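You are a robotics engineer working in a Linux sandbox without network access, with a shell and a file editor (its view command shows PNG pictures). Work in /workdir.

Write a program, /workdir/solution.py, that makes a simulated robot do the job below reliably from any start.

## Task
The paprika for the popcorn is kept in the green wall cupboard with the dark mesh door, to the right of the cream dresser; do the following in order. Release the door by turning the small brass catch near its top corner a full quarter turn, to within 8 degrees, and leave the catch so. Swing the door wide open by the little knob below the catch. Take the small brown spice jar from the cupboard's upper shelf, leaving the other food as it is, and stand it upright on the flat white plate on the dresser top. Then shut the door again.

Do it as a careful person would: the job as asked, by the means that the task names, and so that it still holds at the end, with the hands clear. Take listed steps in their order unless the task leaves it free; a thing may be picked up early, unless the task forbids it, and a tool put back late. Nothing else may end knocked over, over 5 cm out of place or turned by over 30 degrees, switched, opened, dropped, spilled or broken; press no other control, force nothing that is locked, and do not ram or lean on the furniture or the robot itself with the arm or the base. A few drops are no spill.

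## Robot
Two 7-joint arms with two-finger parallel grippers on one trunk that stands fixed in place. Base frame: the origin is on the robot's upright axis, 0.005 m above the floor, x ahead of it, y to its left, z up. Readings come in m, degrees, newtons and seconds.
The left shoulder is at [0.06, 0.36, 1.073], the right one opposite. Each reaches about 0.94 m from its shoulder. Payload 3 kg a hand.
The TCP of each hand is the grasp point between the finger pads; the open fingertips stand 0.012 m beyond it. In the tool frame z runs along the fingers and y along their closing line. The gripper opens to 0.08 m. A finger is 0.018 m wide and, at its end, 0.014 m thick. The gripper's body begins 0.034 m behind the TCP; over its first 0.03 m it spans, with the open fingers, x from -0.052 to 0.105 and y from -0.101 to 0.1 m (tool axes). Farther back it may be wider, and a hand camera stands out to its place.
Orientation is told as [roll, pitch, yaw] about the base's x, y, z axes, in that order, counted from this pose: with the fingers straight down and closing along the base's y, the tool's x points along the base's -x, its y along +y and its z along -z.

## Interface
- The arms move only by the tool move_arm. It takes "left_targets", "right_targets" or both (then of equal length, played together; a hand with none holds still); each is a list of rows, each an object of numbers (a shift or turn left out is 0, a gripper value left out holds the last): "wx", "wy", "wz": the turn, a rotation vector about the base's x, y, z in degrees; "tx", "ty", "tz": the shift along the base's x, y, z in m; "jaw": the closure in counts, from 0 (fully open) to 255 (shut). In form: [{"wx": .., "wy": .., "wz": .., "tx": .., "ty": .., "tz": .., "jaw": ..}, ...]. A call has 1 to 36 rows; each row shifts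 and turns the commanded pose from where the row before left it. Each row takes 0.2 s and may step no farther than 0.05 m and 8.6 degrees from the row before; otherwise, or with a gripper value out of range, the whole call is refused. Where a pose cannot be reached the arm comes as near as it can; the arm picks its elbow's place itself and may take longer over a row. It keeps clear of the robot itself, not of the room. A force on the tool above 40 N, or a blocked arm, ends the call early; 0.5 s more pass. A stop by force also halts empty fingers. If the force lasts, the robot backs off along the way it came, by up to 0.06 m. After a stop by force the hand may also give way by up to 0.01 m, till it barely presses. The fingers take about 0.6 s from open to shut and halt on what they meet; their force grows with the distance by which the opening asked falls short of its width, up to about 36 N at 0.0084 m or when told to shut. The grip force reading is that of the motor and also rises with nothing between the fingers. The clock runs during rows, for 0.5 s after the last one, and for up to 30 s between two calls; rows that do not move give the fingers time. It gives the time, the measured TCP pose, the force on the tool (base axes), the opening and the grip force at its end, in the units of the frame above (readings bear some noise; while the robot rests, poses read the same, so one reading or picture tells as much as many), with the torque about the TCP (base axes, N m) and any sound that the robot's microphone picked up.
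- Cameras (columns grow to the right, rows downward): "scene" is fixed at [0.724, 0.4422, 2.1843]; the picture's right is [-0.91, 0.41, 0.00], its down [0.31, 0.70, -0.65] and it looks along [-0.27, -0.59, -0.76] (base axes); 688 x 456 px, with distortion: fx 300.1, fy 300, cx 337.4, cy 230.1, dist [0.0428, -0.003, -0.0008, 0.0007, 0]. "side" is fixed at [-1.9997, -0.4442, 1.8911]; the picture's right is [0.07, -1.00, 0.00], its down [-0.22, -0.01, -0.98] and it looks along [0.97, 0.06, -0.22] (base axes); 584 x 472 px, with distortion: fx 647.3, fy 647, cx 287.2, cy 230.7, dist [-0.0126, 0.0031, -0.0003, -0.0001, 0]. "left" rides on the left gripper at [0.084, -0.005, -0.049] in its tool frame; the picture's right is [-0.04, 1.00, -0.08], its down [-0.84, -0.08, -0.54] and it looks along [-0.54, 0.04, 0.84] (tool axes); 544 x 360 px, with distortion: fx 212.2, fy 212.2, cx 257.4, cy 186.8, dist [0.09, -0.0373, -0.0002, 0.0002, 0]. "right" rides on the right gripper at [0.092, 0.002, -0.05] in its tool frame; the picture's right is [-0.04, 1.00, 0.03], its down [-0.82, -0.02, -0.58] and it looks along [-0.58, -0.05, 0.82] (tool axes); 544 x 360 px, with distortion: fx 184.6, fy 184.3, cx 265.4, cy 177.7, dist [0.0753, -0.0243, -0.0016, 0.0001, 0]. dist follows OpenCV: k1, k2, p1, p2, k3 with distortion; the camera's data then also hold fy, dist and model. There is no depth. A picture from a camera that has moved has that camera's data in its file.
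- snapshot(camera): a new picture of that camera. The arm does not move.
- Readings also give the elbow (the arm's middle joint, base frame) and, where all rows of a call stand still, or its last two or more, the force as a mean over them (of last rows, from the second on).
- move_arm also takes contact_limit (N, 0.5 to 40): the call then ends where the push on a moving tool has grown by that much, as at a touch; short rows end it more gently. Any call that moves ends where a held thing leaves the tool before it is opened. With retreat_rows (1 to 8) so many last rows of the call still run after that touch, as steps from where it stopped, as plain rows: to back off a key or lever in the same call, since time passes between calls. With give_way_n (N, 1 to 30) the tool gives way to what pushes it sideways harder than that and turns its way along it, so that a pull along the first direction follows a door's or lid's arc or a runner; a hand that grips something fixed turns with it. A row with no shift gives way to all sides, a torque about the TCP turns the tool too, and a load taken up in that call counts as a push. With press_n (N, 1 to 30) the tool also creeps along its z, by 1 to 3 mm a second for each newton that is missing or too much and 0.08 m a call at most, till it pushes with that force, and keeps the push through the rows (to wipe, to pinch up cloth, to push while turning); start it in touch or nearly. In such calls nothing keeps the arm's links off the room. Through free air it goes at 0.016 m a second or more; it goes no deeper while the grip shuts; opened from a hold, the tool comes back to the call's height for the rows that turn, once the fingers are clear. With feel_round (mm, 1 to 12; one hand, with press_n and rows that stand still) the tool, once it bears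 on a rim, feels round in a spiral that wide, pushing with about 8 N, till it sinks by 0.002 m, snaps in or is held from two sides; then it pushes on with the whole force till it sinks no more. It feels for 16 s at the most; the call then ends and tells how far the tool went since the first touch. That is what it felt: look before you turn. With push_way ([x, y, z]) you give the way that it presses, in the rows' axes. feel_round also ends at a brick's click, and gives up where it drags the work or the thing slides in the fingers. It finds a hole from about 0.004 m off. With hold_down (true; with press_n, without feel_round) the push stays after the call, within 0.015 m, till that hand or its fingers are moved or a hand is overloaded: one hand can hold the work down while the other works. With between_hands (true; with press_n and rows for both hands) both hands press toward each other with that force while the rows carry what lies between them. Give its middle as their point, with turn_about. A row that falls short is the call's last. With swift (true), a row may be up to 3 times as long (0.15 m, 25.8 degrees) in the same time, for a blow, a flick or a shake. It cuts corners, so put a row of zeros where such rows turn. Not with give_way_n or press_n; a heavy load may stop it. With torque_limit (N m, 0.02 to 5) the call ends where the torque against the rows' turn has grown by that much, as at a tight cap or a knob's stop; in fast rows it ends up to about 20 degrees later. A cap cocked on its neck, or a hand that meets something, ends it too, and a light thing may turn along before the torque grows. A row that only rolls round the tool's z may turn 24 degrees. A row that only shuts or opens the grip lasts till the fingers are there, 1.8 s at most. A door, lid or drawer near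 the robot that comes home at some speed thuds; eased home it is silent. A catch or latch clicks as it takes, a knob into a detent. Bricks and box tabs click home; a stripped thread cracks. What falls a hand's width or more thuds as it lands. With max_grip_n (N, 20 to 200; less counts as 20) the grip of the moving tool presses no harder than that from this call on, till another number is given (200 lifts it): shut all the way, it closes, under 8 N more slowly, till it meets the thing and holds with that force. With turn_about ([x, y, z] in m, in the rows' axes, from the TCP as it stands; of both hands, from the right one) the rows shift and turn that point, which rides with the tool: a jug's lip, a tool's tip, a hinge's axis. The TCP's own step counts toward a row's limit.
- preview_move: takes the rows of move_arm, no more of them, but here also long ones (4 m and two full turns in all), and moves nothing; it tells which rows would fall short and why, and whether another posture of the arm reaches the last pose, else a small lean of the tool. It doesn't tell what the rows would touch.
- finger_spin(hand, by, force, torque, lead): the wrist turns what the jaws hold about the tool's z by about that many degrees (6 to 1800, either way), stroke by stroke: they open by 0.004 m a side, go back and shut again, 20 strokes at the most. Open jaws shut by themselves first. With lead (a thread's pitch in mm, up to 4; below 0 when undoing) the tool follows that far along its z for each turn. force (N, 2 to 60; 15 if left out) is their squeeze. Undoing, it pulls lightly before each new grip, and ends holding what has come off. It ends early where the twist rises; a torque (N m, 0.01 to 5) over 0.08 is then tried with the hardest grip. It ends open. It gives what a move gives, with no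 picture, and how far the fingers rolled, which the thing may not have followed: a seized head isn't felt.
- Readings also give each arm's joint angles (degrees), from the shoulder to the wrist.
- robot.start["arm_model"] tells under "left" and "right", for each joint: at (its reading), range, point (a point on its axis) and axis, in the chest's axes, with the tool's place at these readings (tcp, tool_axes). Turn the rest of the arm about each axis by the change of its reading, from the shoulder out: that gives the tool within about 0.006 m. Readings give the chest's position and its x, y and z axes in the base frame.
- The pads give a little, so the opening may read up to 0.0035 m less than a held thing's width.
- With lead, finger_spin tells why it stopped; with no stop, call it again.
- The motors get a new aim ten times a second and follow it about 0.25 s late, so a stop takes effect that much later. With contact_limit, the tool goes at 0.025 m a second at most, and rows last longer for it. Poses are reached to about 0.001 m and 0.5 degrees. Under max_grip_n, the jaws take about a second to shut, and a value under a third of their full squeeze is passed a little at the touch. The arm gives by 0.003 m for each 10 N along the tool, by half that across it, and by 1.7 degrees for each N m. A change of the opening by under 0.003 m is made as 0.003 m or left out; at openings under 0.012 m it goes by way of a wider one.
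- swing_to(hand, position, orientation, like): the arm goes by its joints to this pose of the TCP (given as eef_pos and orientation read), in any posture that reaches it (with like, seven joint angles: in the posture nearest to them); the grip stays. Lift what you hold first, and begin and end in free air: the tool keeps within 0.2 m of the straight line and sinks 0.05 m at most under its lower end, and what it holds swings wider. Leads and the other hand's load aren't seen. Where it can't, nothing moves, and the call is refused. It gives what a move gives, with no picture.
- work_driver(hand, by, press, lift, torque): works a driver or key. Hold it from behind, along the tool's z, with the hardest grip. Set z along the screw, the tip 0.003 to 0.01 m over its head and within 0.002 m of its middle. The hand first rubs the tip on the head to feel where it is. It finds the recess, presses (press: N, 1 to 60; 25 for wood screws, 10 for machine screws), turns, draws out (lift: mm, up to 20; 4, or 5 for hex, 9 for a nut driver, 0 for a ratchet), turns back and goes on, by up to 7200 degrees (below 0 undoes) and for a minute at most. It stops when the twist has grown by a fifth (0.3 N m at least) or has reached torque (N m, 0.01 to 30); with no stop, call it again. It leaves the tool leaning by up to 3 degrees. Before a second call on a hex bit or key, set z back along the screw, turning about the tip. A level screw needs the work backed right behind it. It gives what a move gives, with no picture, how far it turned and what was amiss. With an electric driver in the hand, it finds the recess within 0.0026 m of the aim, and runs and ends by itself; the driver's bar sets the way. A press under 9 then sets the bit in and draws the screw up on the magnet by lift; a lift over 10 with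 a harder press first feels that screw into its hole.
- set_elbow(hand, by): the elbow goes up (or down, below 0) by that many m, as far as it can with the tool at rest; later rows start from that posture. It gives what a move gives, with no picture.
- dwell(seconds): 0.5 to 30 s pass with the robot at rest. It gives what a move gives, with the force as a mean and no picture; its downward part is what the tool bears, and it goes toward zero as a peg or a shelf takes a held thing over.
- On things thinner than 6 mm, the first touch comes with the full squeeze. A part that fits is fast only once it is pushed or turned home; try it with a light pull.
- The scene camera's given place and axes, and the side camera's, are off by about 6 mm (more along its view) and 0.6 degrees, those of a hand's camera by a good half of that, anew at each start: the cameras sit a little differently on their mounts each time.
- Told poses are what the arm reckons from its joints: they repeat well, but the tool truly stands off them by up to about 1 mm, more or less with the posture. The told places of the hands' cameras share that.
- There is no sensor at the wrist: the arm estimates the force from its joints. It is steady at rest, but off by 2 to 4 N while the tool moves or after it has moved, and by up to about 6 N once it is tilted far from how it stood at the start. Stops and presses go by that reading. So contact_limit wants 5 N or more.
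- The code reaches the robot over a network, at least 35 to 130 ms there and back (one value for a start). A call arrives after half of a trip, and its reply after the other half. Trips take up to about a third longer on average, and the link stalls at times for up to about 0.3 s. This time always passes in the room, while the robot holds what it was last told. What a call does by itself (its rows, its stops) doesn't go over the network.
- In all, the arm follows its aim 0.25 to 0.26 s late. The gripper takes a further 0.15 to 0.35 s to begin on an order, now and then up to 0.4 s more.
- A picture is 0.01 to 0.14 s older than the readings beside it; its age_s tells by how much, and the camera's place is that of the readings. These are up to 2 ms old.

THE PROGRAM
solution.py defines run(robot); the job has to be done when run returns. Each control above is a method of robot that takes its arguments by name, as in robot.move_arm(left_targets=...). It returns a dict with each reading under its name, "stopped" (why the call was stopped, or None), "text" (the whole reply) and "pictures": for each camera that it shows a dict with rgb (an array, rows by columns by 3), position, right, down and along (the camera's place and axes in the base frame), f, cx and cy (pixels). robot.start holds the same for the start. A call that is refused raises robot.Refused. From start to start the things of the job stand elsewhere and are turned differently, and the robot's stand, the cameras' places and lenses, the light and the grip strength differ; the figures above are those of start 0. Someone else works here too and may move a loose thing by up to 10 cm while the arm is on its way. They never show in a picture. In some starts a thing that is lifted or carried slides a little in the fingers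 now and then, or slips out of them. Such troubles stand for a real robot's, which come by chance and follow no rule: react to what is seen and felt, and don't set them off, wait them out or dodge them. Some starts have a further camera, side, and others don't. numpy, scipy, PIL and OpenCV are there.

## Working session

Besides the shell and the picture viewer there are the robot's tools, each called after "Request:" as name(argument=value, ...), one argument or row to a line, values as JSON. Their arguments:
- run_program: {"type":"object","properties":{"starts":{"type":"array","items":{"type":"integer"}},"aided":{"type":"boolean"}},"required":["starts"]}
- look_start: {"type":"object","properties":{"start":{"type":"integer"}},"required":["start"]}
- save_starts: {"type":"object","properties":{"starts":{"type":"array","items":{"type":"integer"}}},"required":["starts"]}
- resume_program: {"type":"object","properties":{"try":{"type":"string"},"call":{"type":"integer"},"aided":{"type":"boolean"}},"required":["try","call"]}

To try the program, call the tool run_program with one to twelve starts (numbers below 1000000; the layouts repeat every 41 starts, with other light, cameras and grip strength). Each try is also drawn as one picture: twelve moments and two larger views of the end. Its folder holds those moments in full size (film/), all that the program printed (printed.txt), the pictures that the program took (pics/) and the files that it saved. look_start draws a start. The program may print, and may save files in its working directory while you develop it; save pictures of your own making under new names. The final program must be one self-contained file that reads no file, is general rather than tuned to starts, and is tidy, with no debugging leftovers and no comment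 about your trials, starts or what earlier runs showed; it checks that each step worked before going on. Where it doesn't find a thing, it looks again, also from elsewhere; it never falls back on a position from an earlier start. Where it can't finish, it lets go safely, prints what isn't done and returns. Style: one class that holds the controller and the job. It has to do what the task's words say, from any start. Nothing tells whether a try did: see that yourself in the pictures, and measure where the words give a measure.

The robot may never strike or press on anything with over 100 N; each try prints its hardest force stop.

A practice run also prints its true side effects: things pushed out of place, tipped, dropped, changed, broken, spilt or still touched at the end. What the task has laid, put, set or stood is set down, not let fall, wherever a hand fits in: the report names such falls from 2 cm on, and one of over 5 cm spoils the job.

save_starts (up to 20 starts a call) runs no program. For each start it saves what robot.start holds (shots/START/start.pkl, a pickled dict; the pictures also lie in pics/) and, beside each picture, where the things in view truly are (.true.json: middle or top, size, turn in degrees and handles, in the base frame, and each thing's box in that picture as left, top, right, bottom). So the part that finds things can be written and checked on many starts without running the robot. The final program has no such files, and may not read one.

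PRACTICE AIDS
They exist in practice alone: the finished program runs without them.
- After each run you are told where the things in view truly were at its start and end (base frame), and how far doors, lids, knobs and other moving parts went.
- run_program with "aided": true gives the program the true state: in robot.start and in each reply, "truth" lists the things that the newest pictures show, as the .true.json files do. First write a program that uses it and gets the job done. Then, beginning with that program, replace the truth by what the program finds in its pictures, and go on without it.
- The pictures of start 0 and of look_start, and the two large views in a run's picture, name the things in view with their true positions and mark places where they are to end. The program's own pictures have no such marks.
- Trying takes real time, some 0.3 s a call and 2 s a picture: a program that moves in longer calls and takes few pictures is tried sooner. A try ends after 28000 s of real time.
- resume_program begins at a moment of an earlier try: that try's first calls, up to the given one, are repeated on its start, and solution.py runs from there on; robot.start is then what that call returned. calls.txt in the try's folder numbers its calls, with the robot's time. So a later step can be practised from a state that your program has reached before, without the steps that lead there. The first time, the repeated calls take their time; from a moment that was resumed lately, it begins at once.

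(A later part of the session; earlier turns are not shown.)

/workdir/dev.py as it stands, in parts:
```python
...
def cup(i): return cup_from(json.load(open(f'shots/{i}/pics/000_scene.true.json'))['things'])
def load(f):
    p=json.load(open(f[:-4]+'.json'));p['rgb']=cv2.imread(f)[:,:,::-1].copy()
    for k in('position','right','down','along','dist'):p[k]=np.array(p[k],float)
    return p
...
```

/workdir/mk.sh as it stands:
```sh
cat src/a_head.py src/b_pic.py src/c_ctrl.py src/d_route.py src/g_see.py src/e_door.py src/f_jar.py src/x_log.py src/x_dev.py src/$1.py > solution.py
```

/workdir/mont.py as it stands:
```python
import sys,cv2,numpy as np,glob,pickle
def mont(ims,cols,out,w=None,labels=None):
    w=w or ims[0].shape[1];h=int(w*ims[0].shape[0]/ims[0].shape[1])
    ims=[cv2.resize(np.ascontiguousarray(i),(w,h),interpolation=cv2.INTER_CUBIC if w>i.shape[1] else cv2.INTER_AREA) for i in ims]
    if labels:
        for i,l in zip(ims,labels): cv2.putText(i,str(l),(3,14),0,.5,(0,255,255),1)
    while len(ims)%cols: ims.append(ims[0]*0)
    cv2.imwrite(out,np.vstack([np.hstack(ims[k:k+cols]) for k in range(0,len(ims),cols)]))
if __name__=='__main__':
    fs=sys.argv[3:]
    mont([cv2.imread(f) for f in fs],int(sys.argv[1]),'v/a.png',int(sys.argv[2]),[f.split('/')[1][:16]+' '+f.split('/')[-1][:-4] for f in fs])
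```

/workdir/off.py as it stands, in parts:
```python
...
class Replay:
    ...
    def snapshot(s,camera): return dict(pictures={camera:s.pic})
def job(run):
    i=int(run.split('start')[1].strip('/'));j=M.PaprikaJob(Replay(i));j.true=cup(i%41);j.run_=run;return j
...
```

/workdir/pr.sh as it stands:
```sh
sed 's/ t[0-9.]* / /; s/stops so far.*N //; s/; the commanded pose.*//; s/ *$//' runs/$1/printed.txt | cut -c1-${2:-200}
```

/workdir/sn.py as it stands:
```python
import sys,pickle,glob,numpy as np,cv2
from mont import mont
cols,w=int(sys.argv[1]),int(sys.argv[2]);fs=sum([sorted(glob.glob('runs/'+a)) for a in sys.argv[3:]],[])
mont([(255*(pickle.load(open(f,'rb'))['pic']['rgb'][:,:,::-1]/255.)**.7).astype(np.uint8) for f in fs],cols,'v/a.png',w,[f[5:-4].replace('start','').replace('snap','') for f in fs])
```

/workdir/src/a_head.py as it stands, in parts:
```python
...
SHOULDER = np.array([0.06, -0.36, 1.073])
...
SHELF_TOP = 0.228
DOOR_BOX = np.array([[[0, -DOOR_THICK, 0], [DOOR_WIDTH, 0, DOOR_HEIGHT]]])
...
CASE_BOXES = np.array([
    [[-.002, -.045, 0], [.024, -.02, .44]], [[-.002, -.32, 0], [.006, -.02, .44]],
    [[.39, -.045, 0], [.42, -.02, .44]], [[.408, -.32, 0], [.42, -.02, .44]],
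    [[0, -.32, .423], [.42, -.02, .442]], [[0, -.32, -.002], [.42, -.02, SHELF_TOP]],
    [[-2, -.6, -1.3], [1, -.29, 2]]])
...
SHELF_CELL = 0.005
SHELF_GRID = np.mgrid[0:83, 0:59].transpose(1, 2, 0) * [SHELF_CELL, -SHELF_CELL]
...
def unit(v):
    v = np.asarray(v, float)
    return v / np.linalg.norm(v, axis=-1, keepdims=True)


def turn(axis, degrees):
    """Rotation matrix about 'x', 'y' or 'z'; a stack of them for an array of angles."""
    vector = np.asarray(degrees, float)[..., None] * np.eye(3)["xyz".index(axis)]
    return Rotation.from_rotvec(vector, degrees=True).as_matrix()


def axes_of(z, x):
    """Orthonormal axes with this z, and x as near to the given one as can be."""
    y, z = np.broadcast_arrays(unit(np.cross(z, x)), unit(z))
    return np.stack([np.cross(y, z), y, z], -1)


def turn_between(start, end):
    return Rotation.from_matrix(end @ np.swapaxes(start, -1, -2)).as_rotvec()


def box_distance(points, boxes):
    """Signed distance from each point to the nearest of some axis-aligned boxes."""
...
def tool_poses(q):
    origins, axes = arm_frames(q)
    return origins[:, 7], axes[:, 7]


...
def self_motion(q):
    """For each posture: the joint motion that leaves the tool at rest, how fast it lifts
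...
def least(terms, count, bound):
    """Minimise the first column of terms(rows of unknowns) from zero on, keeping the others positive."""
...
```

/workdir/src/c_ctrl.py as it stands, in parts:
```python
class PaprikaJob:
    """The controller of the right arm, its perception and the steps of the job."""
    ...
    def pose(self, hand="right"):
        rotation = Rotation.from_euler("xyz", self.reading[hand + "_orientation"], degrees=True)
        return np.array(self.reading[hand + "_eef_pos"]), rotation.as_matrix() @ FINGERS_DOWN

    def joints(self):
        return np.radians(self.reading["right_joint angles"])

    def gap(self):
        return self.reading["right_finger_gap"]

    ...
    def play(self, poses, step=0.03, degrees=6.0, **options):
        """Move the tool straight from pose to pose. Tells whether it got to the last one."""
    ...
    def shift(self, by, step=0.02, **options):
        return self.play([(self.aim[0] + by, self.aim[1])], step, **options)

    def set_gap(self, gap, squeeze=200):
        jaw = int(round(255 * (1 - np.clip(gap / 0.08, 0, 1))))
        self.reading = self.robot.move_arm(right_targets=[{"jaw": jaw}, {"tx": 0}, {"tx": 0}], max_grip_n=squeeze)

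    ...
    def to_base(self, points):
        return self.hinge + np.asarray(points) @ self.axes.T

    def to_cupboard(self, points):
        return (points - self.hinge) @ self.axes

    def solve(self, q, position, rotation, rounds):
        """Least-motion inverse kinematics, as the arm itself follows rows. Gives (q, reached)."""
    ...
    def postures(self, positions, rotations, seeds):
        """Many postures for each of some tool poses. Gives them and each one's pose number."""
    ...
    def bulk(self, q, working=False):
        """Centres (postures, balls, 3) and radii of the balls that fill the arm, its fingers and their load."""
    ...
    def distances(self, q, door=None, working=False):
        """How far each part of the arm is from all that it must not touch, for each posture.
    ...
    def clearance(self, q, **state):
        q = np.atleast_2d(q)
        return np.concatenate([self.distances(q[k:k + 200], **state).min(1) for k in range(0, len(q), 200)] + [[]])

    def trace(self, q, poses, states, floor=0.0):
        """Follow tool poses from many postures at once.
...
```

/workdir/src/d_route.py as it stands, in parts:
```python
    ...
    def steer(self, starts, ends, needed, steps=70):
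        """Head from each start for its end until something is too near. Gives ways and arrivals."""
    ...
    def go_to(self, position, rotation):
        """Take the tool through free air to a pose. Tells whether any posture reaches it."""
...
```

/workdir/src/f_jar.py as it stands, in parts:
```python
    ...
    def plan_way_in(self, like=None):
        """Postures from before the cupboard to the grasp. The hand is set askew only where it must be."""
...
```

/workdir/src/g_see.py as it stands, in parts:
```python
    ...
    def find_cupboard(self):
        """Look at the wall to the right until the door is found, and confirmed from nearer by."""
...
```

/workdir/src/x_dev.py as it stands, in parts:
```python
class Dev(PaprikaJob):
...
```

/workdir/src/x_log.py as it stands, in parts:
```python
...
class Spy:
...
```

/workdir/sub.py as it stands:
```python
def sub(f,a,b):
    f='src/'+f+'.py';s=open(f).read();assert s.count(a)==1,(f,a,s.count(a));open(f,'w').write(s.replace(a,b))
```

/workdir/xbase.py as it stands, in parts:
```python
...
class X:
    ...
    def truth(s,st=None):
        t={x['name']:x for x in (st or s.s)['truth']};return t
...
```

```bash
cd /workdir && export OMP_NUM_THREADS=1 OPENBLAS_NUM_THREADS=1 && cat > dr.py <<'E'
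from ct import *
def Q(r): return np.radians(r['right_joint angles'])
def path(j,r0,rows,r1):
    j.reading=r0;p,R=j.pose();P=[(p,R)]
    for r in rows:
        d=np.array([r.get(c,0) for c in('tx','ty','tz')]);w=np.array([r.get(c,0) for c in('wx','wy','wz')])
        p=p+d;R=Rotation.from_rotvec(w,degrees=True).as_matrix()@R;P.append((p,R))
    e=[a[0] for a in tool_poses(Q(r1))]
    if r1['stopped']: P=P[:np.argmin([np.linalg.norm(a[0]-e[0]) for a in P])+1]
    return P[1:-1]+[e]
if __name__=='__main__':
  for run in sys.argv[1:]:
    j=job(run);j.hinge,j.axes=j.true;j.door=104.2;L=pickle.load(open(run+'/log.pkl','rb'))
    for n in range(1,len(L)):
        name,k,r=L[n];r0=L[n-1][2]
        if name!='move_arm': continue
        q=Q(r0)
        for p,R in path(j,r0,k['right_targets'],r): q=j.solve(q,p,R,4)[0][0]
        idle,lift,_=self_motion(q);idle=idle[0]*np.sign(lift)
        j.reading=r;P,rr=j.bulk(Q(r));Lc=j.to_cupboard(P[0]);d=box_distance(Lc@turn('z',j.door),DOOR_BOX)-rr;d2=(box_distance(Lc,CASE_BOXES)-rr)[:np.sum(j.ball_frame<7)]
        print(n+1,len(k['right_targets']),k.get('contact_limit'),f"dt {r['time_s']-r0['time_s']:.1f} move {np.degrees(np.linalg.norm(Q(r)-Q(r0))):.0f} drift {np.degrees((Q(r)-q)@idle):.1f} door {d.min()*1000:.0f} case {d2.min()*1000:.0f} f{j.ball_frame[d2.argmin()]}",end=' | ')
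    print()
E
python dr.py runs/020_start18 runs/019_start18; grep -E '^  14 ' runs/020_start18/printed.txt | cut -c130-
```

```text
2 13 None dt 3.2 move 10 drift 0.2 door 43 case 16 f5 | 3 1 None dt 0.8 move 0 drift 0.0 door 44 case 17 f5 | 4 36 5 dt 1.6 move 1 drift 0.5 door 44 case 16 f5 | 5 2 None dt 1.0 move 2 drift 0.4 door 45 case 19 f5 | 6 4 None dt 1.4 move 12 drift 1.1 door 31 case 18 f5 | 7 36 5 dt 1.7 move 1 drift 0.4 door 32 case 18 f5 | 8 5 None dt 1.6 move 10 drift 1.1 door 43 case 17 f5 | 9 4 None dt 1.4 move 15 drift 1.1 door 44 case 16 f4 | 10 36 5 dt 3.9 move 3 drift -1.8 door 45 case 15 f4 | 11 6 None dt 1.8 move 12 drift 1.6 door 44 case 19 f5 | 12 7 None dt 2.0 move 33 drift -0.4 door 38 case 1 f4 | 13 36 5 dt 5.0 move 5 drift 1.1 door 41 case 1 f4 | 14 11 None dt 1.6 move 5 drift 0.8 door 37 case 1 f4 | 15 7 None dt 2.0 move 25 drift 1.9 door 43 case 19 f5 | 16 36 5 dt 2.8 move 2 drift -1.9 door 42 case 19 f5 | 17 6 None dt 1.8 move 11 drift 1.5 door 42 case 18 f5 | 18 5 None dt 1.6 move 12 drift -1.1 door 43 case 18 f5 | 19 36 5 dt 1.8 move 1 drift 0.6 door 43 case 18 f5 | 20 6 None dt 1.9 move 11 drift 1.3 door 43 case 20 f5 | 21 8 None dt 2.2 move 22 drift -0.1 door 42 case 20 f5 | 22 36 5 dt 3.4 move 2 drift 0.5 door 35 case 20 f5 | 23 10 None dt 2.6 move 20 drift 0.5 door 42 case 17 f5 | 24 5 None dt 1.6 move 9 drift 1.3 door 28 case 17 f5 | 25 36 5 dt 2.2 move 1 drift 0.4 door 27 case 17 f5 | 26 6 None dt 1.9 move 9 drift 1.3 door 41 case 18 f5 | 27 7 None dt 2.0 move 28 drift -0.6 door 42 case 10 f4 | 28 36 5 dt 5.6 move 4 drift 1.0 door 43 case 11 f4 | 29 11 None dt 2.8 move 26 drift 0.3 door 41 case 17 f5 | 30 12 None dt 3.0 move 10 drift -0.4 door 56 case 32 f5 | 31 3 None dt 2.0 move 0 drift 0.1 door 56 case 32 f5 | 32 12 None dt 3.0 move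 17 drift 0.5 door 18 case 56 f5 | 33 1 None dt 0.8 move 0 drift -0.1 door 18 case 56 f5 | 34 36 5 dt 5.6 move 6 drift 1.2 door 18 case 56 f5 | 35 5 None dt 1.6 move 5 drift 0.9 door 18 case 56 f5 | 36 9 None dt 2.4 move 10 drift -0.3 door 18 case 82 f5 | 37 36 5 dt 7.8 move 9 drift -0.2 door 17 case 71 f5 | 38 15 5 dt 1.8 move 1 drift 0.3 door 17 case 70 f5 | 39 8 None dt 2.3 move 10 drift 1.5 door 18 case 82 f5 | 40 3 None dt 1.3 move 3 drift -1.2 door 14 case 92 f5 | 41 36 5 dt 7.8 move 9 drift -0.3 door 14 case 84 f5 | 42 15 5 dt 2.0 move 1 drift 0.2 door 14 case 83 f5 | 43 8 None dt 2.2 move 9 drift 1.4 door 15 case 92 f5 | 44 3 None dt 1.2 move 4 drift -0.9 door 18 case 105 f5 | 45 36 5 dt 7.8 move 8 drift -0.1 door 17 case 96 f5 | 46 15 5 dt 1.6 move 1 drift 0.2 door 18 case 95 f5 | 47 8 None dt 2.2 move 9 drift 1.4 door 18 case 105 f5 | 
2 8 None dt 2.4 move 14 drift -1.1 door 42 case 14 f5 | 3 36 5 dt 5.5 move 4 drift 1.0 door 43 case 15 f5 | 4 4 None dt 1.4 move 4 drift 0.9 door 41 case 14 f5 | 5 3 None dt 1.3 move 4 drift 0.4 door 46 case 19 f5 | 6 36 5 dt 6.5 move 4 drift 1.1 door 45 case 20 f5 | 7 4 None dt 1.4 move 4 drift 0.8 door 46 case 20 f5 | 8 2 None dt 1.2 move 4 drift 0.4 door 50 case 24 f5 | 9 36 5 dt 6.1 move 4 drift 1.0 door 47 case 24 f5 | 10 4 None dt 1.4 move 4 drift 0.9 door 49 case 24 f5 | 11 3 None dt 1.2 move 3 drift 0.4 door 54 case 28 f5 | 12 36 5 dt 6.2 move 4 drift -1.1 door 52 case 28 f5 | 13 4 None dt 1.4 move 5 drift 3.2 door 53 case 27 f5 | 14 3 None dt 1.2 move 3 drift 0.4 door 57 case 32 f5 | 15 36 5 dt 3.5 move 1 drift 0.6 door 57 case 32 f5 | 16 2 None dt 1.0 move 1 drift 0.3 door 58 case 34 f5 | 17 3 None dt 1.2 move 4 drift 0.6 door 49 case 39 f5 | 18 36 5 dt 3.2 move 1 drift 0.7 door 46 case 39 f5 | 19 2 None dt 1.1 move 2 drift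 0.4 door 50 case 36 f5 | 20 4 None dt 1.4 move 4 drift 0.6 door 38 case 43 f5 | 21 36 5 dt 3.0 move 1 drift 0.5 door 33 case 44 f5 | 22 2 None dt 1.1 move 1 drift 0.3 door 38 case 45 f5 | 23 3 None dt 1.2 move 4 drift 0.6 door 26 case 50 f5 | 24 36 5 dt 3.3 move 1 drift 0.5 door 21 case 50 f5 | 25 2 None dt 1.0 move 1 drift 0.4 door 26 case 50 f5 | 26 3 None dt 1.2 move 4 drift 0.5 door 18 case 57 f5 | 27 36 5 dt 3.3 move 1 drift 0.6 door 11 case 57 f5 | 28 2 None dt 1.0 move 1 drift 0.3 door 17 case 56 f5 | 29 1 None dt 0.8 move 0 drift -0.0 door 17 case 56 f5 | 30 36 5 dt 4.4 move 3 drift 0.7 door 17 case 46 f5 | 31 3 None dt 1.2 move 3 drift 0.5 door 18 case 56 f5 | 32 36 5 dt 4.8 move 4 drift 0.9 door 17 case 64 f5 | 33 3 None dt 1.2 move 4 drift 0.5 door 19 case 55 f5 | 34 12 None dt 3.0 move 17 drift 0.4 door 55 case 31 f5 | 35 36 5 dt 4.6 move 4 drift 0.8 door 49 case 19 f5 | 36 3 None dt 1.3 move 5 drift 0.6 door 55 case 33 f5 | 37 36 5 dt 6.6 move 6 drift 1.0 door 62 case 41 f5 | 38 5 None dt 1.6 move 6 drift 0.9 door 54 case 32 f5 | 
2] the right forearm leant on something, up to 35 N stops so far: 1 stopped in row 5 (right hand): the arm was blocked (forearm on something outside); the commanded pose is now the measured one
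```

```bash
cd /workdir && grep -l 'swing' runs/*/printed.txt; grep -h 'swing' runs/00*/printed.txt runs/01[0-3]*/printed.txt | cut -c1-170 | head -14; ls *.md *.txt 2>/dev/null; python - <<'E'
import pickle
print(pickle.load(open('/workdir/shots/0/start.pkl','rb'))['arm_model']['right']['range'])
E
cat st6.py
```

```text
runs/003_start2/printed.txt
runs/004_start0/printed.txt
runs/005_start0/printed.txt
runs/017_start42/printed.txt
runs/017_start5/printed.txt
runs/017_start8/printed.txt
runs/018_start11/printed.txt
runs/018_start12/printed.txt
runs/018_start14/printed.txt
runs/018_start15/printed.txt
runs/018_start16/printed.txt
runs/018_start17/printed.txt
swing t 13.7 [0.4206, -0.4497, 1.4493] [-89.7, -0.1, 4.5] q [50.9, -36.3, -17.1, 125.6, -99.3, 122.6, 0.9] F [-3.2, -1.2, 3.3] T [0.23, -0.26, 0.36] gap 0.0799 0.1 None [
swing t 51.2 [0.4199, -0.4493, 1.4496] [-89.7, -0.2, 4.5] q [14.6, -34.1, 5.4, 125.5, -86.3, 104.6, 1.8] F [-1.1, -0.7, 5.8] T [0.51, -0.24, 0.34] gap 0.0799 0.1 None []
  2 swing [[-57,-50,32,130,-36,92,-64.0]] t3.6 p[0.3005,-0.548,1.3373] q[-56,-49,32,130,-37,92,-63] F[-0.7,-0.6,1.2] T[0.31,-0.17,0.0] g0.0801 [-0.0, 0.0]
  REFUSED swing_to {'like': [-55.0, -50.0, 56.0, 136.0, -78.0, 79.0, -76.0]} it found no way there; nothing moved
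  REFUSED swing_to {'like': [-55.0, -50.0, 56.0, 136.0, -78.0, 79.0, -76.0]} it found no way there; nothing moved
  REFUSED swing_to {'like': [-55.0, -50.0, 56.0, 136.0, -78.0, 79.0, -76.0]} it found no way there; nothing moved
  REFUSED swing_to {'like': [-55.0, -50.0, 56.0, 136.0, -78.0, 79.0, -76.0]} it found no way there; nothing moved
  REFUSED swing_to {'like': [-55.0, -50.0, 56.0, 136.0, -78.0, 79.0, -76.0]} it found no way there; nothing moved
  REFUSED swing_to {'like': [-55.0, -50.0, 56.0, 136.0, -78.0, 79.0, -76.0]} it found no way there; nothing moved
  2 swing [[-57,-50,32,130,-36,92,-64.0]] t3.6 p[0.2988,-0.5485,1.3399] q[-56,-49,31,130,-37,93,-63] F[-0.7,0,1.0] T[0.26,-0.22,0.05] g0.0801 [-0.0, 0.0]
  REFUSED swing_to {'like': [-55.0, -50.0, 56.0, 136.0, -78.0, 79.0, -76.0]} it found no way there; nothing moved
  6 swing [[-40,-43,33,152,-71,71,-66.0]] t10.2 p[0.3945,-0.5523,1.2366] q[-38,-43,32,152,-72,72,-65] F[1.6,2,1.9] T[0.6,0.05,-0.29] g0.0801 [-0.0, 0.0]
  7 swing [[-32,-38,33,161,-85,69,-73.0]] t11.2 p[0.4099,-0.534,1.1531] q[-32,-38,33,161,-85,69,-73] F[0.7,-0.2,0.9] T[0.38,0,-0.09] g0.0801 [-0.0, 0.0]
  8 swing [[-32,-39,28,160,-85,68,-66.0]] t12.2 p[0.406,-0.5504,1.1746] q[-31,-39,28,160,-85,68,-66] F[1.3,1.4,-0.1] T[0.45,0.06,-0.31] g0.0801 [-0.0, 0.0]
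[[-164.0, 164.0], [-99.0, 99.0], [-164.0, 164.0], [6.0, 174.0], [-164.0, 164.0], [-33.0, 179.0], [-209.0, 119.0]]
import solution as M, fake, numpy as np,json,glob,time,sys,pickle
from solution import *
def setup(i,run='015'):
    j=M.Dev(M.Spy(fake.Fake(M,i)));j.cup();j.door=104.6
    f=sorted(glob.glob(f'runs/{run}_start{i}/snap*S.pkl'))
    j.shelf_truth(pickle.load(open(f[-1],'rb'))['truth'] if f else sum([json.load(open(f))['things'] for f in glob.glob(f'shots/{i}/pics/*.true.json')],[]));return j
def study(j,askew,c,gap=.08,n=8,verbose=True):
    j.reading=dict(j.reading);j.reading['right_finger_gap']=gap
    jar=j.jar;j.jar=None;height=jar[3]
    def terms(q):
        position, rotation = tool_poses(q)
        position, rotation = j.to_cupboard(position), j.axes.T @ rotation
        across=unit(rotation[:,:2,1]);ahead=np.c_[across[:,1],-across[:,0]];ahead*=np.sign((ahead*rotation[:,:2,2]).sum(1))[:,None]
        to_jar = jar[:2] - position[:, :2]
        short, aside = (to_jar * ahead).sum(1), (to_jar * across).sum(1)
        steep, roll = -rotation[:, 2, 2], rotation[:, 2, 1]
        level = position[:, 2] - 0.008 * steep - SHELF_TOP
        return np.c_[short,j.distances(q)-c, .005 - aside, .005 + aside, 0.05 * (askew - roll),0.05 * (askew + roll), level - 0.2 * height, 0.95 * height - level]
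    yaw, pitch = j.rng.uniform([-70, -20], [50, 45], (600, 2)).T
    rotations = j.axes @ turn("z", yaw) @ turn("x", pitch) @ axes_of([0, -1, 0], [0, 0, 1])
    middle = j.to_base(np.r_[max(jar[0],.1),max(jar[1],-.12), SHELF_TOP + 0.7 * height])
    q, _ = j.postures(middle - 0.01 * rotations[:, :, 2], rotations, 4)
    q = q[np.argsort(-j.clearance(q))];g=[]
    while len(q) and len(g) < n:
        change, cost = least(lambda changes: terms(q[0] + changes), 7, 1.2)
        g.append((cost, q[0] + change));q = q[np.abs(q - q[0]).max(1) > 0.7]
    g.sort(key=lambda a:a[0]);cost,q=g[0];R=j.axes.T@tool_poses(q)[1][0];d=j.distances(q)[0];act=np.flatnonzero(d<c+5e-4);P,r=j.bulk(q);P=j.to_cupboard(P[0])
    if verbose:
        print(f'askew {askew} c {c} short {cost:.3f}',np.degrees(q).round(),'z',R[:,2].round(2),'roll',R[2,1].round(2),'others',np.round([a[0] for a in g[1:4]],3))
        print('     ',[(int(j.ball_frame[k]) if k<len(j.ball_frame) else 'F',*P[k].round(2).tolist()) if k<len(P) else int(k-len(P)) for k in act])
    j.jar=jar;return cost,q
if __name__=='__main__':
  for i in map(int,sys.argv[1:]):
    j=setup(i);print('==',i,j.hinge,j.jar)
    for a in(.1,.5,.75): study(j,a,.004,.065)
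```

```bash
cd /workdir && export OMP_NUM_THREADS=1 OPENBLAS_NUM_THREADS=1 && python - <<'E'
from sub import sub
sub('a_head',"""    (7, (0, -.04, -.08), (0, .04, -.08), .028),
""","""    (7, (0, -.04, -.08), (0, .04, -.08), .028),
    (7, (0, -.092, -.06), (0, -.093, -.094), .012), (7, (0, .092, -.06), (0, .093, -.094), .012),
""")
sub('a_head',"[.006, -.02, .44]","[.011, -.02, .44]")
sub('a_head',"[[.408, -.32, 0]","[[.404, -.32, 0]")
E
sh mk.sh x_t6; cat >> off.py <<'E'
def state(f):
    run=f.rsplit('/',1)[0];j=job(run);d=pickle.load(open(f,'rb'));j.__dict__.update(d['state']);j.reading=d['s'];j.aim=j.pose();j.truth=d['truth'];return j
E
cat > q4.py <<'E'
from off import *
np.set_printoptions(precision=3,suppress=True,linewidth=200)
for s in(17,18):
    j=state(sorted(glob.glob(f'runs/018_start{s}/snap*J.pkl'))[0]);way=j.plan_way_in();q=way[0];P,R=tool_poses(way);print(s)
    for k in range(1,len(way)):
        w=turn_between(R[k-1],R[k])
        for t in np.linspace(0,1,9)[1:]: q=j.solve(q,P[k-1]+t*(P[k]-P[k-1]),Rotation.from_rotvec(t*w).as_matrix()@R[k-1],3)[0][0]
        print(np.degrees(way[k]).round(),np.degrees(np.linalg.norm(q-way[k])).round(1),self_motion(q)[1],j.clearance([way[k],q]))
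E
python q4.py
```

```text
17
[-138.  -47.   59.   97.   51.   34. -178.] 0.0 [0.077] [0.047 0.047]
[-139.  -45.   60.   96.   52.   34. -180.] 0.0 [0.075] [0.045 0.045]
[-139.  -43.   62.   96.   52.   33. -183.] 0.0 [0.072] [0.042 0.042]
[-139.  -40.   64.   95.   52.   32. -186.] 0.0 [0.069] [0.04 0.04]
[-140.  -38.   65.   94.   52.   31. -189.] 0.0 [0.066] [0.037 0.037]
[-140.  -36.   67.   94.   52.   31. -192.] 0.0 [0.063] [0.035 0.035]
[-141.  -34.   69.   93.   52.   30. -195.] 0.0 [0.06] [0.033 0.033]
[-142.  -32.   71.   93.   52.   29. -198.] 0.0 [0.058] [0.031 0.031]
[-144.  -31.   73.   92.   52.   29. -200.] 0.1 [0.055] [0.029 0.029]
[-145.  -30.   75.   91.   51.   28. -202.] 0.1 [0.053] [0.028 0.028]
[-148.  -29.   77.   89.   51.   27. -203.] 0.2 [0.052] [0.027 0.027]
[-152.  -30.   81.   88.   51.   26. -203.] 0.4 [0.052] [0.018 0.018]
18
[   6.   85. -144.   93.   80.   76. -170.] 0.0 [0.08] [0.054 0.054]
[   5.   85. -143.   93.   81.   75. -171.] 0.0 [0.082] [0.054 0.054]
[   4.   84. -142.   92.   82.   74. -172.] 0.0 [0.083] [0.053 0.053]
[   3.   84. -141.   92.   83.   74. -172.] 0.0 [0.085] [0.052 0.052]
[   2.   83. -140.   91.   83.   73. -174.] 0.0 [0.086] [0.051 0.051]
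[   1.   83. -139.   91.   84.   73. -176.] 0.1 [0.088] [0.049 0.049]
[  -1.   80. -137.   89.   86.   73. -178.] 0.1 [0.089] [0.045 0.045]
[  -1.   76. -135.   89.   89.   73. -176.] 0.1 [0.092] [0.041 0.041]
[  -2.   73. -133.   87.   92.   73. -174.] 0.1 [0.093] [0.037 0.037]
[  -5.   71. -131.   85.   95.   71. -172.] 0.1 [0.092] [0.034 0.034]
[  -7.   71. -130.   84.   95.   70. -173.] 0.1 [0.092] [0.033 0.033]
[  -8.   71. -130.   83.   95.   70. -173.] 0.1 [0.091] [0.033 0.033]
[ -11.   71. -130.   80.   93.   70. -176.] 0.1 [0.086] [0.026 0.026]
[ -14.   71. -130.   77.   91.   71. -180.] 0.1 [0.082] [0.023 0.023]
[ -15.   71. -130.   76.   90.   71. -181.] 0.1 [0.08] [0.023 0.023]
[ -17.   72. -131.   75.   89.   70. -180.] 0.1 [0.078] [0.021 0.021]
[ -18.   73. -131.   74.   87.   69. -178.] 0.1 [0.076] [0.021 0.021]
[ -20.   74. -132.   74.   86.   68. -177.] 0.1 [0.074] [0.021 0.021]
[ -21.   75. -132.   73.   86.   67. -176.] 0.1 [0.073] [0.021 0.021]
[ -22.   75. -132.   72.   86.   66. -176.] 0.2 [0.072] [0.022 0.022]
[ -23.   74. -131.   70.   87.   65. -176.] 0.2 [0.071] [0.023 0.023]
[ -24.   73. -130.   69.   88.   65. -176.] 0.2 [-0.069] [0.021 0.021]
[ -26.   72. -128.   65.   89.   65. -175.] 0.2 [-0.065] [0.013 0.013]
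```

```bash
cd /workdir && export OMP_NUM_THREADS=1 OPENBLAS_NUM_THREADS=1 && cat > lay.py <<'E'
from off import *
import json,os
np.set_printoptions(precision=3,suppress=True,linewidth=200)
def shelf(i):
    h,C=cup(i);T=sum([json.load(open(f))['things'] for f in glob.glob(f'shots/{i}/pics/*.true.json')],[])
    for f in glob.glob(f'runs/01[4578]_start{i}/snap0*[SV].pkl'): T+=pickle.load(open(f,'rb'))['truth'] or []
    jar=next(t for t in T if t['name']=='spice jar');S={}
    for t in T:
        if t['name']=='dry salami': S[tuple(np.round(t['centre'],2))]=t
    yaw=np.degrees(np.arctan2(C[1,0],C[0,0]));taken=np.zeros(SHELF_GRID.shape[:2],bool)
    for t in S.values():
        c=((t['centre']-h)@C)[:2];a=np.radians(t['yaw']-yaw);u=np.array([np.cos(a),np.sin(a)]);d=SHELF_GRID-c;L=max(t['size'])/2-.015
        taken|=np.linalg.norm(d-np.clip(d@u,-L,L)[...,None]*u,axis=2)<.005
    r=jar['size'][0]/2
    return np.r_[((jar['centre']-h)@C)[:2],r,3.7*r],ndimage.distance_transform_edt(~taken)*SHELF_CELL,len(S)
if not os.path.exists('lay.pkl'): pickle.dump([shelf(i) for i in range(20)],open('lay.pkl','wb'))
LAY=pickle.load(open('lay.pkl','rb'))
def setup(i,k=None):
    j=job(f'start{i}');j.hinge,j.axes=j.true;j.door=104.6;j.jar,j.food,_=LAY[i if k is None else k];return j
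if __name__=='__main__':
    for i in range(20): j=setup(i);print(i,j.jar,LAY[i][2],j.to_cupboard(SHOULDER),np.linalg.norm(j.to_cupboard(SHOULDER)[:2]-j.jar[:2]).round(3))
E
python - <<'E'
import json
print([t for t in json.load(open('/workdir/shots/10/pics/000_scene.true.json'))['things'] if t['name'] in('spice jar','dry salami')])
E
python lay.py
```

```text
[{'name': 'spice jar', 'centre': [0.317, -0.988, 1.464], 'size': [0.044, 0.044, 0.082], 'yaw': 125.0, 'tilt': 0, 'foot_top_z': [1.423, 1.505], 'box': [664, 332, 697, 372]}, {'name': 'dry salami', 'centre': [0.443, -0.918, 1.445], 'size': [0.179, 0.044, 0.044], 'yaw': 176.0, 'tilt': 9, 'foot_top_z': [1.417, 1.472], 'box': [615, 314, 640, 326]}]
0 [ 0.172 -0.045  0.022  0.081] 3 [-0.131  0.451 -0.122] 0.582
1 [ 0.081 -0.045  0.022  0.081] 3 [-0.261  0.471 -0.135] 0.619
2 [ 0.056 -0.071  0.021  0.08 ] 3 [-0.185  0.407 -0.125] 0.535
3 [ 0.153 -0.25   0.021  0.078] 3 [-0.24   0.473 -0.125] 0.823
4 [ 0.143 -0.089  0.021  0.076] 3 [-0.195  0.49  -0.12 ] 0.671
5 [ 0.162 -0.133  0.022  0.083] 3 [-0.212  0.462 -0.118] 0.702
6 [ 0.046 -0.122  0.02   0.074] 3 [-0.17   0.419 -0.12 ] 0.582
7 [ 0.106 -0.206  0.02   0.074] 3 [-0.24   0.406 -0.133] 0.702
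8 [ 0.082 -0.109  0.021  0.08 ] 3 [-0.25   0.396 -0.136] 0.605
9 [ 0.15  -0.244  0.019  0.072] 3 [-0.255  0.431 -0.118] 0.786
10 [ 0.115 -0.188  0.022  0.081] 3 [-0.187  0.42  -0.122] 0.679
11 [ 0.147 -0.058  0.022  0.081] 3 [-0.228  0.437 -0.134] 0.62
12 [ 0.098 -0.084  0.019  0.072] 3 [-0.143  0.469 -0.119] 0.604
13 [ 0.055 -0.174  0.022  0.081] 3 [-0.267  0.463 -0.134] 0.714
14 [ 0.113 -0.064  0.022  0.081] 3 [-0.16   0.431 -0.133] 0.566
15 [ 0.055 -0.07   0.02   0.074] 3 [-0.153  0.459 -0.129] 0.569
16 [ 0.11  -0.085  0.022  0.081] 3 [-0.195  0.457 -0.129] 0.622
17 [ 0.313 -0.054  0.021  0.078] 3 [-0.131  0.481 -0.131] 0.695
18 [ 0.117 -0.206  0.022  0.083] 3 [-0.169  0.477 -0.123] 0.741
19 [ 0.041 -0.117  0.02   0.074] 3 [-0.203  0.46  -0.133] 0.627
```

```bash
cd /workdir && export OMP_NUM_THREADS=1 OPENBLAS_NUM_THREADS=1 && cat > st7.py <<'E'
from lay import *
def terms_for(j,jar,askew,c,lo=.25,hi=.75):
    def terms(q):
        position, rotation = tool_poses(q)
        position, rotation = j.to_cupboard(position), j.axes.T @ rotation
        across=unit(rotation[:,:2,1]);ahead=np.c_[across[:,1],-across[:,0]];ahead*=np.sign((ahead*rotation[:,:2,2]).sum(1))[:,None]
        to_jar = jar[:2] - position[:, :2]
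        short, aside = (to_jar * ahead).sum(1), (to_jar * across).sum(1)
        steep, roll = -rotation[:, 2, 2], rotation[:, 2, 1]
        level = position[:, 2] - 0.008 * steep - SHELF_TOP
        return np.c_[short,j.distances(q)-c, .008 - aside, .008 + aside, 0.05 * (askew - roll),0.05 * (askew + roll), level - lo * jar[3], hi * jar[3] - level]
    return terms
def active(j,q,c):
    d=j.distances(q)[0];act=np.flatnonzero(d<c+5e-4);P,r=j.bulk(q);P=j.to_cupboard(P[0])
    return [(int(j.ball_frame[k]) if k<len(j.ball_frame) else 'F',*P[k].round(2).tolist()) if k<len(P) else int(k-len(P)) for k in act]
def study(j,askew,c,seeds=None,n=14):
    jar=j.jar;j.jar=None;terms=terms_for(j,jar,askew,c)
    if seeds is None:
        yaw,pitch,roll=j.rng.uniform([-70,-20,-30],[50,45,30],(900,3)).T
        rot=j.axes@turn("z",yaw)@turn("x",pitch)@axes_of([0,-1,0],[0,0,1])@turn('z',roll)
        q,_=j.postures(j.to_base(np.r_[max(jar[0],.1),max(jar[1],-.14),SHELF_TOP+.06]),rot,4);q=q[np.argsort(-j.clearance(q))]
    else: q=np.array(seeds)
    g=[]
    while len(q) and len(g)<n:
        ch,cost=least(lambda x:terms(q[0]+x),7,1.2);g.append((cost,q[0]+ch));q=q[np.abs(q-q[0]).max(1)>.7]
    g.sort(key=lambda a:a[0]);j.jar=jar;return g
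if __name__=='__main__':
  for i in map(int,sys.argv[1:]):
    j=setup(i);j.reading=dict(j.reading,right_finger_gap=.065)
    for a,c in((.1,.005),(.5,.005),(.5,.001),(.7,.005)):
        g=study(j,a,c);cost,q=g[0];R=j.axes.T@tool_poses(q)[1][0]
        print(i,a,c,f'short {cost:.3f}',np.degrees(q).round(),'z',R[:,2].round(2),'roll',R[2,1].round(2),np.round([x[0] for x in g[1:7]],3),'\n    ',active(j,q,c))
E
(python st7.py 3 13 > o1.txt & python st7.py 9 7 > o2.txt; wait; cat o1.txt o2.txt)
```

```text
3 0.1 0.005 short 0.050 [ -19.   71. -125.   60.  102.   60. -194.] z [ 0.25 -0.91 -0.33] roll 0.06 [0.05  0.05  0.055 0.062   inf   inf] 
     [(2, -0.0, 0.33, 0.0), (2, -0.01, 0.32, -0.04), (2, -0.0, 0.3, -0.03), (5, 0.09, 0.02, 0.27), (7, 0.16, -0.12, 0.3), (7, 0.14, -0.13, 0.26)]
3 0.5 0.005 short 0.050 [ -19.   71. -125.   60.  102.   59. -194.] z [ 0.25 -0.91 -0.33] roll 0.06 [0.05  0.05  0.051 0.051 0.061 0.061] 
     [(2, -0.0, 0.33, 0.0), (2, -0.01, 0.32, -0.04), (2, -0.0, 0.3, -0.03), (5, 0.09, 0.02, 0.27), (7, 0.16, -0.12, 0.3), (7, 0.14, -0.13, 0.26)]
3 0.5 0.001 short -1.330 [ 63.  59. -75.  35. 164.  40. 119.] z [0.34 0.87 0.36] roll -0.44 [0.045 0.045 0.045 0.045 0.046 0.047] 
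     [('F', 0.35, 1.04, 0.25), 5, 7, 8]
3 0.7 0.005 short 0.050 [ -19.   70. -124.   59.   95.   59. -186.] z [ 0.16 -0.92 -0.35] roll 0.01 [0.05  0.05  0.061 0.065 0.065 0.094] 
     [(2, -0.0, 0.33, 0.0), (2, -0.02, 0.35, -0.04), (2, -0.01, 0.32, -0.04), (2, -0.0, 0.3, -0.03), (5, 0.1, 0.02, 0.26), (7, 0.16, -0.12, 0.3), (7, 0.13, -0.12, 0.26)]
13 0.1 0.005 short 0.035 [  -2.   68. -118.   60.   28.   61. -131.] z [-0.54 -0.83 -0.14] roll -0.1 [0.035 0.042 0.047 0.053   inf   inf] 
     [(2, -0.02, 0.39, -0.02), (3, -0.02, 0.38, 0.07), (4, 0.2, 0.04, 0.19), (7, 0.04, -0.05, 0.28), (7, 0.11, -0.1, 0.24)]
13 0.5 0.005 short 0.026 [  -5.   71. -124.   62.   45.   60. -117.] z [-0.44 -0.88 -0.2 ] roll -0.5 [0.026 0.03  0.031 0.031 0.037 0.071] 
     [(2, -0.02, 0.38, -0.02), (2, -0.01, 0.35, -0.01), (4, 0.2, 0.04, 0.21), (7, 0.04, -0.07, 0.24), (7, 0.03, -0.07, 0.26)]
13 0.5 0.001 short -1.287 [ -76.   22. -143.  115.   16.    8. -168.] z [-0.64  0.73 -0.26] roll -0.26 [0.021 0.021 0.026 0.027 0.067   inf] 
     [(5, -0.57, 0.7, 0.25)]
13 0.7 0.005 short -1.491 [ -50.  -24. -163.   71.   47.  -15.  -99.] z [-0.61  0.79  0.08] roll -0.7 [0.025 0.03  0.03  0.04  0.069   inf] 
     [3]
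9 0.1 0.005 short 0.036 [  -8.   75. -129.   66.   96.   65. -179.] z [ 0.15 -0.91 -0.39] roll -0.1 [0.036 0.036 0.041 0.041 0.075 0.082] 
     [(2, -0.01, 0.33, -0.02), (2, 0.0, 0.31, -0.01), (5, 0.1, 0.01, 0.27), (7, 0.14, -0.13, 0.26)]
9 0.5 0.005 short 0.035 [  -8.   75. -130.   67.   98.   65. -176.] z [ 0.17 -0.91 -0.38] roll -0.17 [0.036 0.036 0.036 0.041 0.041 0.062] 
     [(2, -0.01, 0.33, -0.02), (2, 0.0, 0.31, -0.01), (5, 0.1, 0.01, 0.27), (7, 0.14, -0.13, 0.27)]
9 0.5 0.001 short -1.198 [ 87.   5. -44.  93. 120.  64.  50.] z [-0.09  0.93  0.36] roll 0.34 [0.029 0.029 0.03  0.035 0.039 0.082] 
     [('F', 0.23, 0.96, 0.29)]
9 0.7 0.005 short 0.035 [  -8.   75. -130.   67.   98.   65. -176.] z [ 0.17 -0.91 -0.38] roll -0.17 [0.036 0.036 0.036 0.042 0.042 0.054] 
     [(2, -0.01, 0.33, -0.02), (2, 0.0, 0.31, -0.01), (5, 0.1, 0.01, 0.27), (7, 0.14, -0.13, 0.27)]
7 0.1 0.005 short -0.011 [ -12.   75. -136.   64.   87.   71. -170.] z [-0.07 -0.92 -0.4 ] roll -0.06 [-0.011 -0.011 -0.011 -0.007 -0.007  0.002] 
     [(4, 0.2, 0.0, 0.28), (5, 0.13, 0.01, 0.38), (5, 0.13, -0.01, 0.37), (7, 0.11, -0.18, 0.31), (7, 0.1, -0.18, 0.31), (7, 0.03, -0.17, 0.31), (7, 0.03, -0.15, 0.3)]
7 0.5 0.005 short -0.024 [ -10.   73. -131.   67.   90.   65. -149.] z [ 0.04 -0.93 -0.37] roll -0.5 [-0.024 -0.024 -0.021 -0.02  -0.02   0.02 ] 
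     [(4, 0.16, -0.0, 0.28), (5, 0.09, -0.01, 0.28), (5, 0.1, 0.0, 0.38), (7, 0.12, -0.19, 0.3), (7, 0.11, -0.18, 0.3), (7, 0.1, -0.18, 0.29), (7, 0.09, -0.18, 0.28), (7, 0.1, -0.19, 0.31), (7, 0.09, -0.19, 0.3), (7, 0.03, -0.18, 0.27), (7, 0.04, -0.14, 0.28)]
7 0.5 0.001 short -0.034 [ -10.   70. -127.   65.   86.   62. -149.] z [ 0.05 -0.93 -0.37] roll -0.5 [-0.034 -0.029  0.014  0.015  0.015  0.015] 
     [(2, -0.0, 0.3, -0.02), (2, 0.0, 0.28, -0.0), (4, 0.2, -0.0, 0.25), (4, 0.18, -0.01, 0.28), (5, 0.1, -0.01, 0.38), (7, 0.12, -0.2, 0.3), (7, 0.11, -0.2, 0.3), (7, 0.1, -0.19, 0.29), (7, 0.08, -0.19, 0.28), (7, 0.1, -0.2, 0.31), (7, 0.09, -0.2, 0.3), (7, 0.08, -0.2, 0.3), (7, 0.02, -0.19, 0.27), (7, 0.1, -0.17, 0.32), (7, 0.09, -0.16, 0.31), (7, 0.04, -0.15, 0.28), (7, 0.12, -0.17, 0.27)]
7 0.7 0.005 short -0.025 [ -10.   73. -131.   68.   90.   65. -142.] z [ 0.02 -0.93 -0.37] roll -0.6 [-0.025 -0.025 -0.025 -0.024 -0.022  0.02 ] 
     [(4, 0.15, -0.01, 0.28), (5, 0.09, -0.01, 0.28), (5, 0.1, 0.0, 0.38), (7, 0.12, -0.19, 0.31), (7, 0.11, -0.19, 0.3), (7, 0.1, -0.18, 0.29), (7, 0.04, -0.17, 0.24), (7, 0.1, -0.19, 0.31), (7, 0.08, -0.19, 0.3), (7, 0.03, -0.17, 0.26)]
```

```bash
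cd /workdir && sh pr.sh 017_start5 130 | grep -B7 -m1 'g0.04' | sed 's/ T\[.*\] g/ g/'; cat > src/x_t8.py <<'E'
def resumed(robot,i):
    import json
    sp=Spy(robot);sp.start=pickle.load(open(f'/workdir/shots/{i}/start.pkl','rb'));j=Dev(sp);j.reading=robot.start;j.aim=j.pose()
    t={x['name']:x for x in json.load(open(f'/workdir/shots/{i}/pics/000_scene.true.json'))['things']};h=np.array(t['meat safe door']['pivot']);v=np.array(t['meat safe catch']['pivot'])-h
    j.hinge,j.axes=h,turn('z',np.degrees(np.arctan2(v[1],v[0])-np.arctan2(-0.0205,0.407)));j.door=104.5;return j
def run(robot):
    j=resumed(robot,5);p0,R0=j.pose();ahead=unit(R0[:,2]*[1,1,0])
    def jar():
        j.robot.snapshot(camera='right');t=j.robot.truth['spice jar'];return np.array(t['centre']),t['tilt']
    c,_=jar()
    for short in(0.016,0.021,0.025,0.028,0.031):
        j.play([(np.r_[c[:2],p0[2]-0.008]-short*ahead,R0)],0.005);j.set_gap(0.055)
        j.set_gap(0,20);g=j.gap();j.shift(-0.012*ahead,0.003);g2=j.gap();j.set_gap(0.06);c1,tilt=jar()
        print('PINCH',short,g,g2,(c1-c)@ahead,(c1-c)@R0[:,1],tilt);c=c1
    print(' '*2500)
E
sh mk.sh x_t8
```

```text
  72 set_e [-0.010704636225033811] p[0.5172,-0.7822,1.4756] q[29,68,-128,93,74,59,-176] F[0.6,0.8,-1.1] g0.079
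  73 move_ [14,10] p[0.4832,-0.8595,1.4745] q[22,58,-122,89,82,58,-181] F[0.4,0.8,0.2] g0.0796 [90.0, 104.6]
  74 move_ [4,10] p[0.4762,-0.8777,1.4721] q[19,58,-120,87,81,57,-182] F[0.7,1.5,-0.8] g0.0796 [90.0, 104.6]
true jar [ 0.1614 -0.1318  0.2689] [0.0183 0.0226 0.0442] 0
fit_jar [ 0.1623 -0.1316  0.022   0.7742]
  76 move_ [8,10] p[0.4695,-0.9043,1.4678] q[13,56,-117,82,78,59,-195] F[0.7,2.1,0.3] g0.0796 [90.0, 104.6]
  77 move_ [4,10] p[0.4706,-0.9242,1.4726] q[10,55,-114,79,78,57,-202] F[0.2,2.4,-0.3] g0.0796 [90.0, 104.6]
  78 move_ [3,200] p[0.4709,-0.9241,1.4728] q[10,54,-114,79,78,57,-202] F[0.5,2.1,-0.2] g0.044 [90.0, 104.6]
```

Request:
resume_program(
  try="017_start5",
  call=77,
  aided=true,
)

```text
start 5: the program ran to its end; ended at 232 s after 31 calls; force stops 0; side effects: none; picture: runs/021_start5/film.png
truly, at the start (base frame, m): meat safe catch middle [0.693, -0.77, 1.491], turned to -0.0 degrees (shut 0.0, open 90.0); meat safe door middle [0.499, -0.804, 1.41], turned to 0.0 degrees (shut 0.0, open 105.0); spice jar middle [0.472, -0.929, 1.46], turned 107.0 degrees; enamel plate middle [0.634, 0.036, 0.861], turned -85.0 degrees; grater crank middle [0.656, 0.488, 0.938], turned to 0.0 degrees (shut 0.0, open 360.0); lard pot middle [0.906, 0.549, 1.428], turned -86.0 degrees; lard pot lid middle [0.906, 0.549, 1.444], turned -86.0 degrees; sunflower oil bottle middle [0.934, 0.426, 1.547], turned -86.0 degrees; sandwich press lid middle [-0.027, -0.822, 0.934], turned to -0.0 degrees (shut 0.0, open 100.0)
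truly, at the end (base frame, m): meat safe catch middle [0.708, -0.769, 1.506], turned to 90.0 degrees (shut 0.0, open 90.0); meat safe door middle [0.249, -0.619, 1.41], turned to 104.6 degrees (shut 0.0, open 105.0); spice jar middle [0.487, -0.936, 1.46], turned 116.0 degrees; enamel plate middle [0.634, 0.036, 0.861], turned -85.0 degrees; dry salami middle [0.613, -0.873, 1.44], turned 157.0 degrees; dry salami middle [0.607, -0.961, 1.44], turned 175.0 degrees; dry salami middle [0.602, -1.042, 1.44], turned 169.0 degrees; cheese wheel middle [0.455, -0.991, 1.245], turned -133.0 degrees; ham sandwich middle [0.62, -0.912, 1.224]; grater crank middle [0.656, 0.488, 0.938], turned to 0.0 degrees (shut 0.0, open 360.0); lard pot middle [0.906, 0.549, 1.428], turned -86.0 degrees; lard pot lid middle [0.906, 0.549, 1.444], turned -86.0 degrees; sunflower oil bottle middle [0.934, 0.426, 1.547], turned -86.0 degrees
truly, parts that move: meat safe catch turns from 0 (shut) to 90 (open) degrees: -0 at the start, -0 to 90 on the way, 90 at the end; meat safe door turns from 0 (shut) to 105 (open) degrees: 0 at the start, 0 to 104.6 on the way, 104.6 at the end; grater crank turns from 0 (shut) to 360 (open) degrees: 0 at the start, 0 to 0 on the way, 0 at the end; sandwich press lid turns from 0 (shut) to 100 (open) degrees: -0 at the start, -0 to -0 on the way, -0 at the end; egg cup drawer slides from 0 (shut) to 122 (open) mm: 0 at the start, 0 to 0 on the way, 0 at the end; cake candle drawer slides from 0 (shut) to 122 (open) mm: 0 at the start, 0 to 0 on the way, 0 at the end; dial scale pan slides from 0 (shut) to 30 (open) mm: 0 at the start, 0 to 0 on the way, 0 at the end; left shutter turns from 0 (shut) to 170 (open) degrees: 148.3 at the start, 148.3 to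 148.3 on the way, 148.3 at the end
```

```bash
cd /workdir && grep -E 'PINCH|leant|stopped|Error' runs/021_start5/printed.txt | sed 's/ p\[.*\] F/ F/' | cut -c1-200;python sn.py 2 544 '018_start12/snap*H.pkl' '018_start15/snap*H.pkl'
```

```text
PINCH 0.016 0.0435 0.0435 -0.009848298666928598 -0.002563311910682484 0
PINCH 0.021 0.0423 0.0415 -0.002712254275971983 -0.008015567092101725 0
PINCH 0.025 0.0 0.0 0.012068246530946082 -0.0019350074960482347 0
PINCH 0.028 0.0 0.0 0.008500224335467774 0.000791120094661386 0
PINCH 0.031 0.0 0.0 0.004924149333464299 0.001281655955341242 0
```

View /workdir/v/a.png

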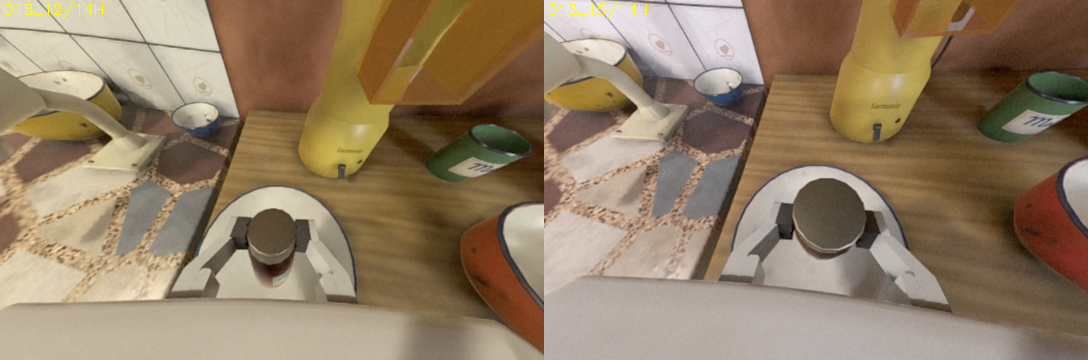

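```bash
cd /workdir && cat > src/x_t9.py <<'E'
def run(robot):
    j=PaprikaJob(Spy(robot));j.find_cupboard();j.go_to(np.array([.45,-.25,1.4]),j.aim[1])
    while j.robot.n<520:
        q0=j.joints();T=q0+j.rng.normal(0,1.2,(40,7))*[1,.6,1,.5,1,.7,1];T=np.clip(T,j.low+.1,j.high-.1);c=min(j.clearance(q0)[0]-.002,0.04)
        ways,_=j.steer(np.tile(q0,(40,1)),T,lambda q:c,14);ways=[w for w in ways if len(w)>5 and not w[:,7].any()]
        if not ways: break
        m=lambda w:np.minimum(w[-1,:7]-j.low,j.high-w[-1,:7]);k=(j.robot.n//40)%7
        w=min(ways,key=lambda w:abs(m(w)[k]-j.rng.uniform(.1,.5))+j.rng.random()*.1);slow=j.rng.random()<.4
        for a in range(0,len(w),2):
            poses=list(zip(*tool_poses(w[a:a+2,:7])))
            if j.trace(j.joints()[None],poses,[{}]*2,-1)[0][-1,0]<min(c,.03): break
            j.play(poses,*((0.008,3) if slow else (0.045,8)),**({'contact_limit':20} if slow else {}))
    print(' '*2500)
E
sh mk.sh x_t9
```

```text
(no output)
```

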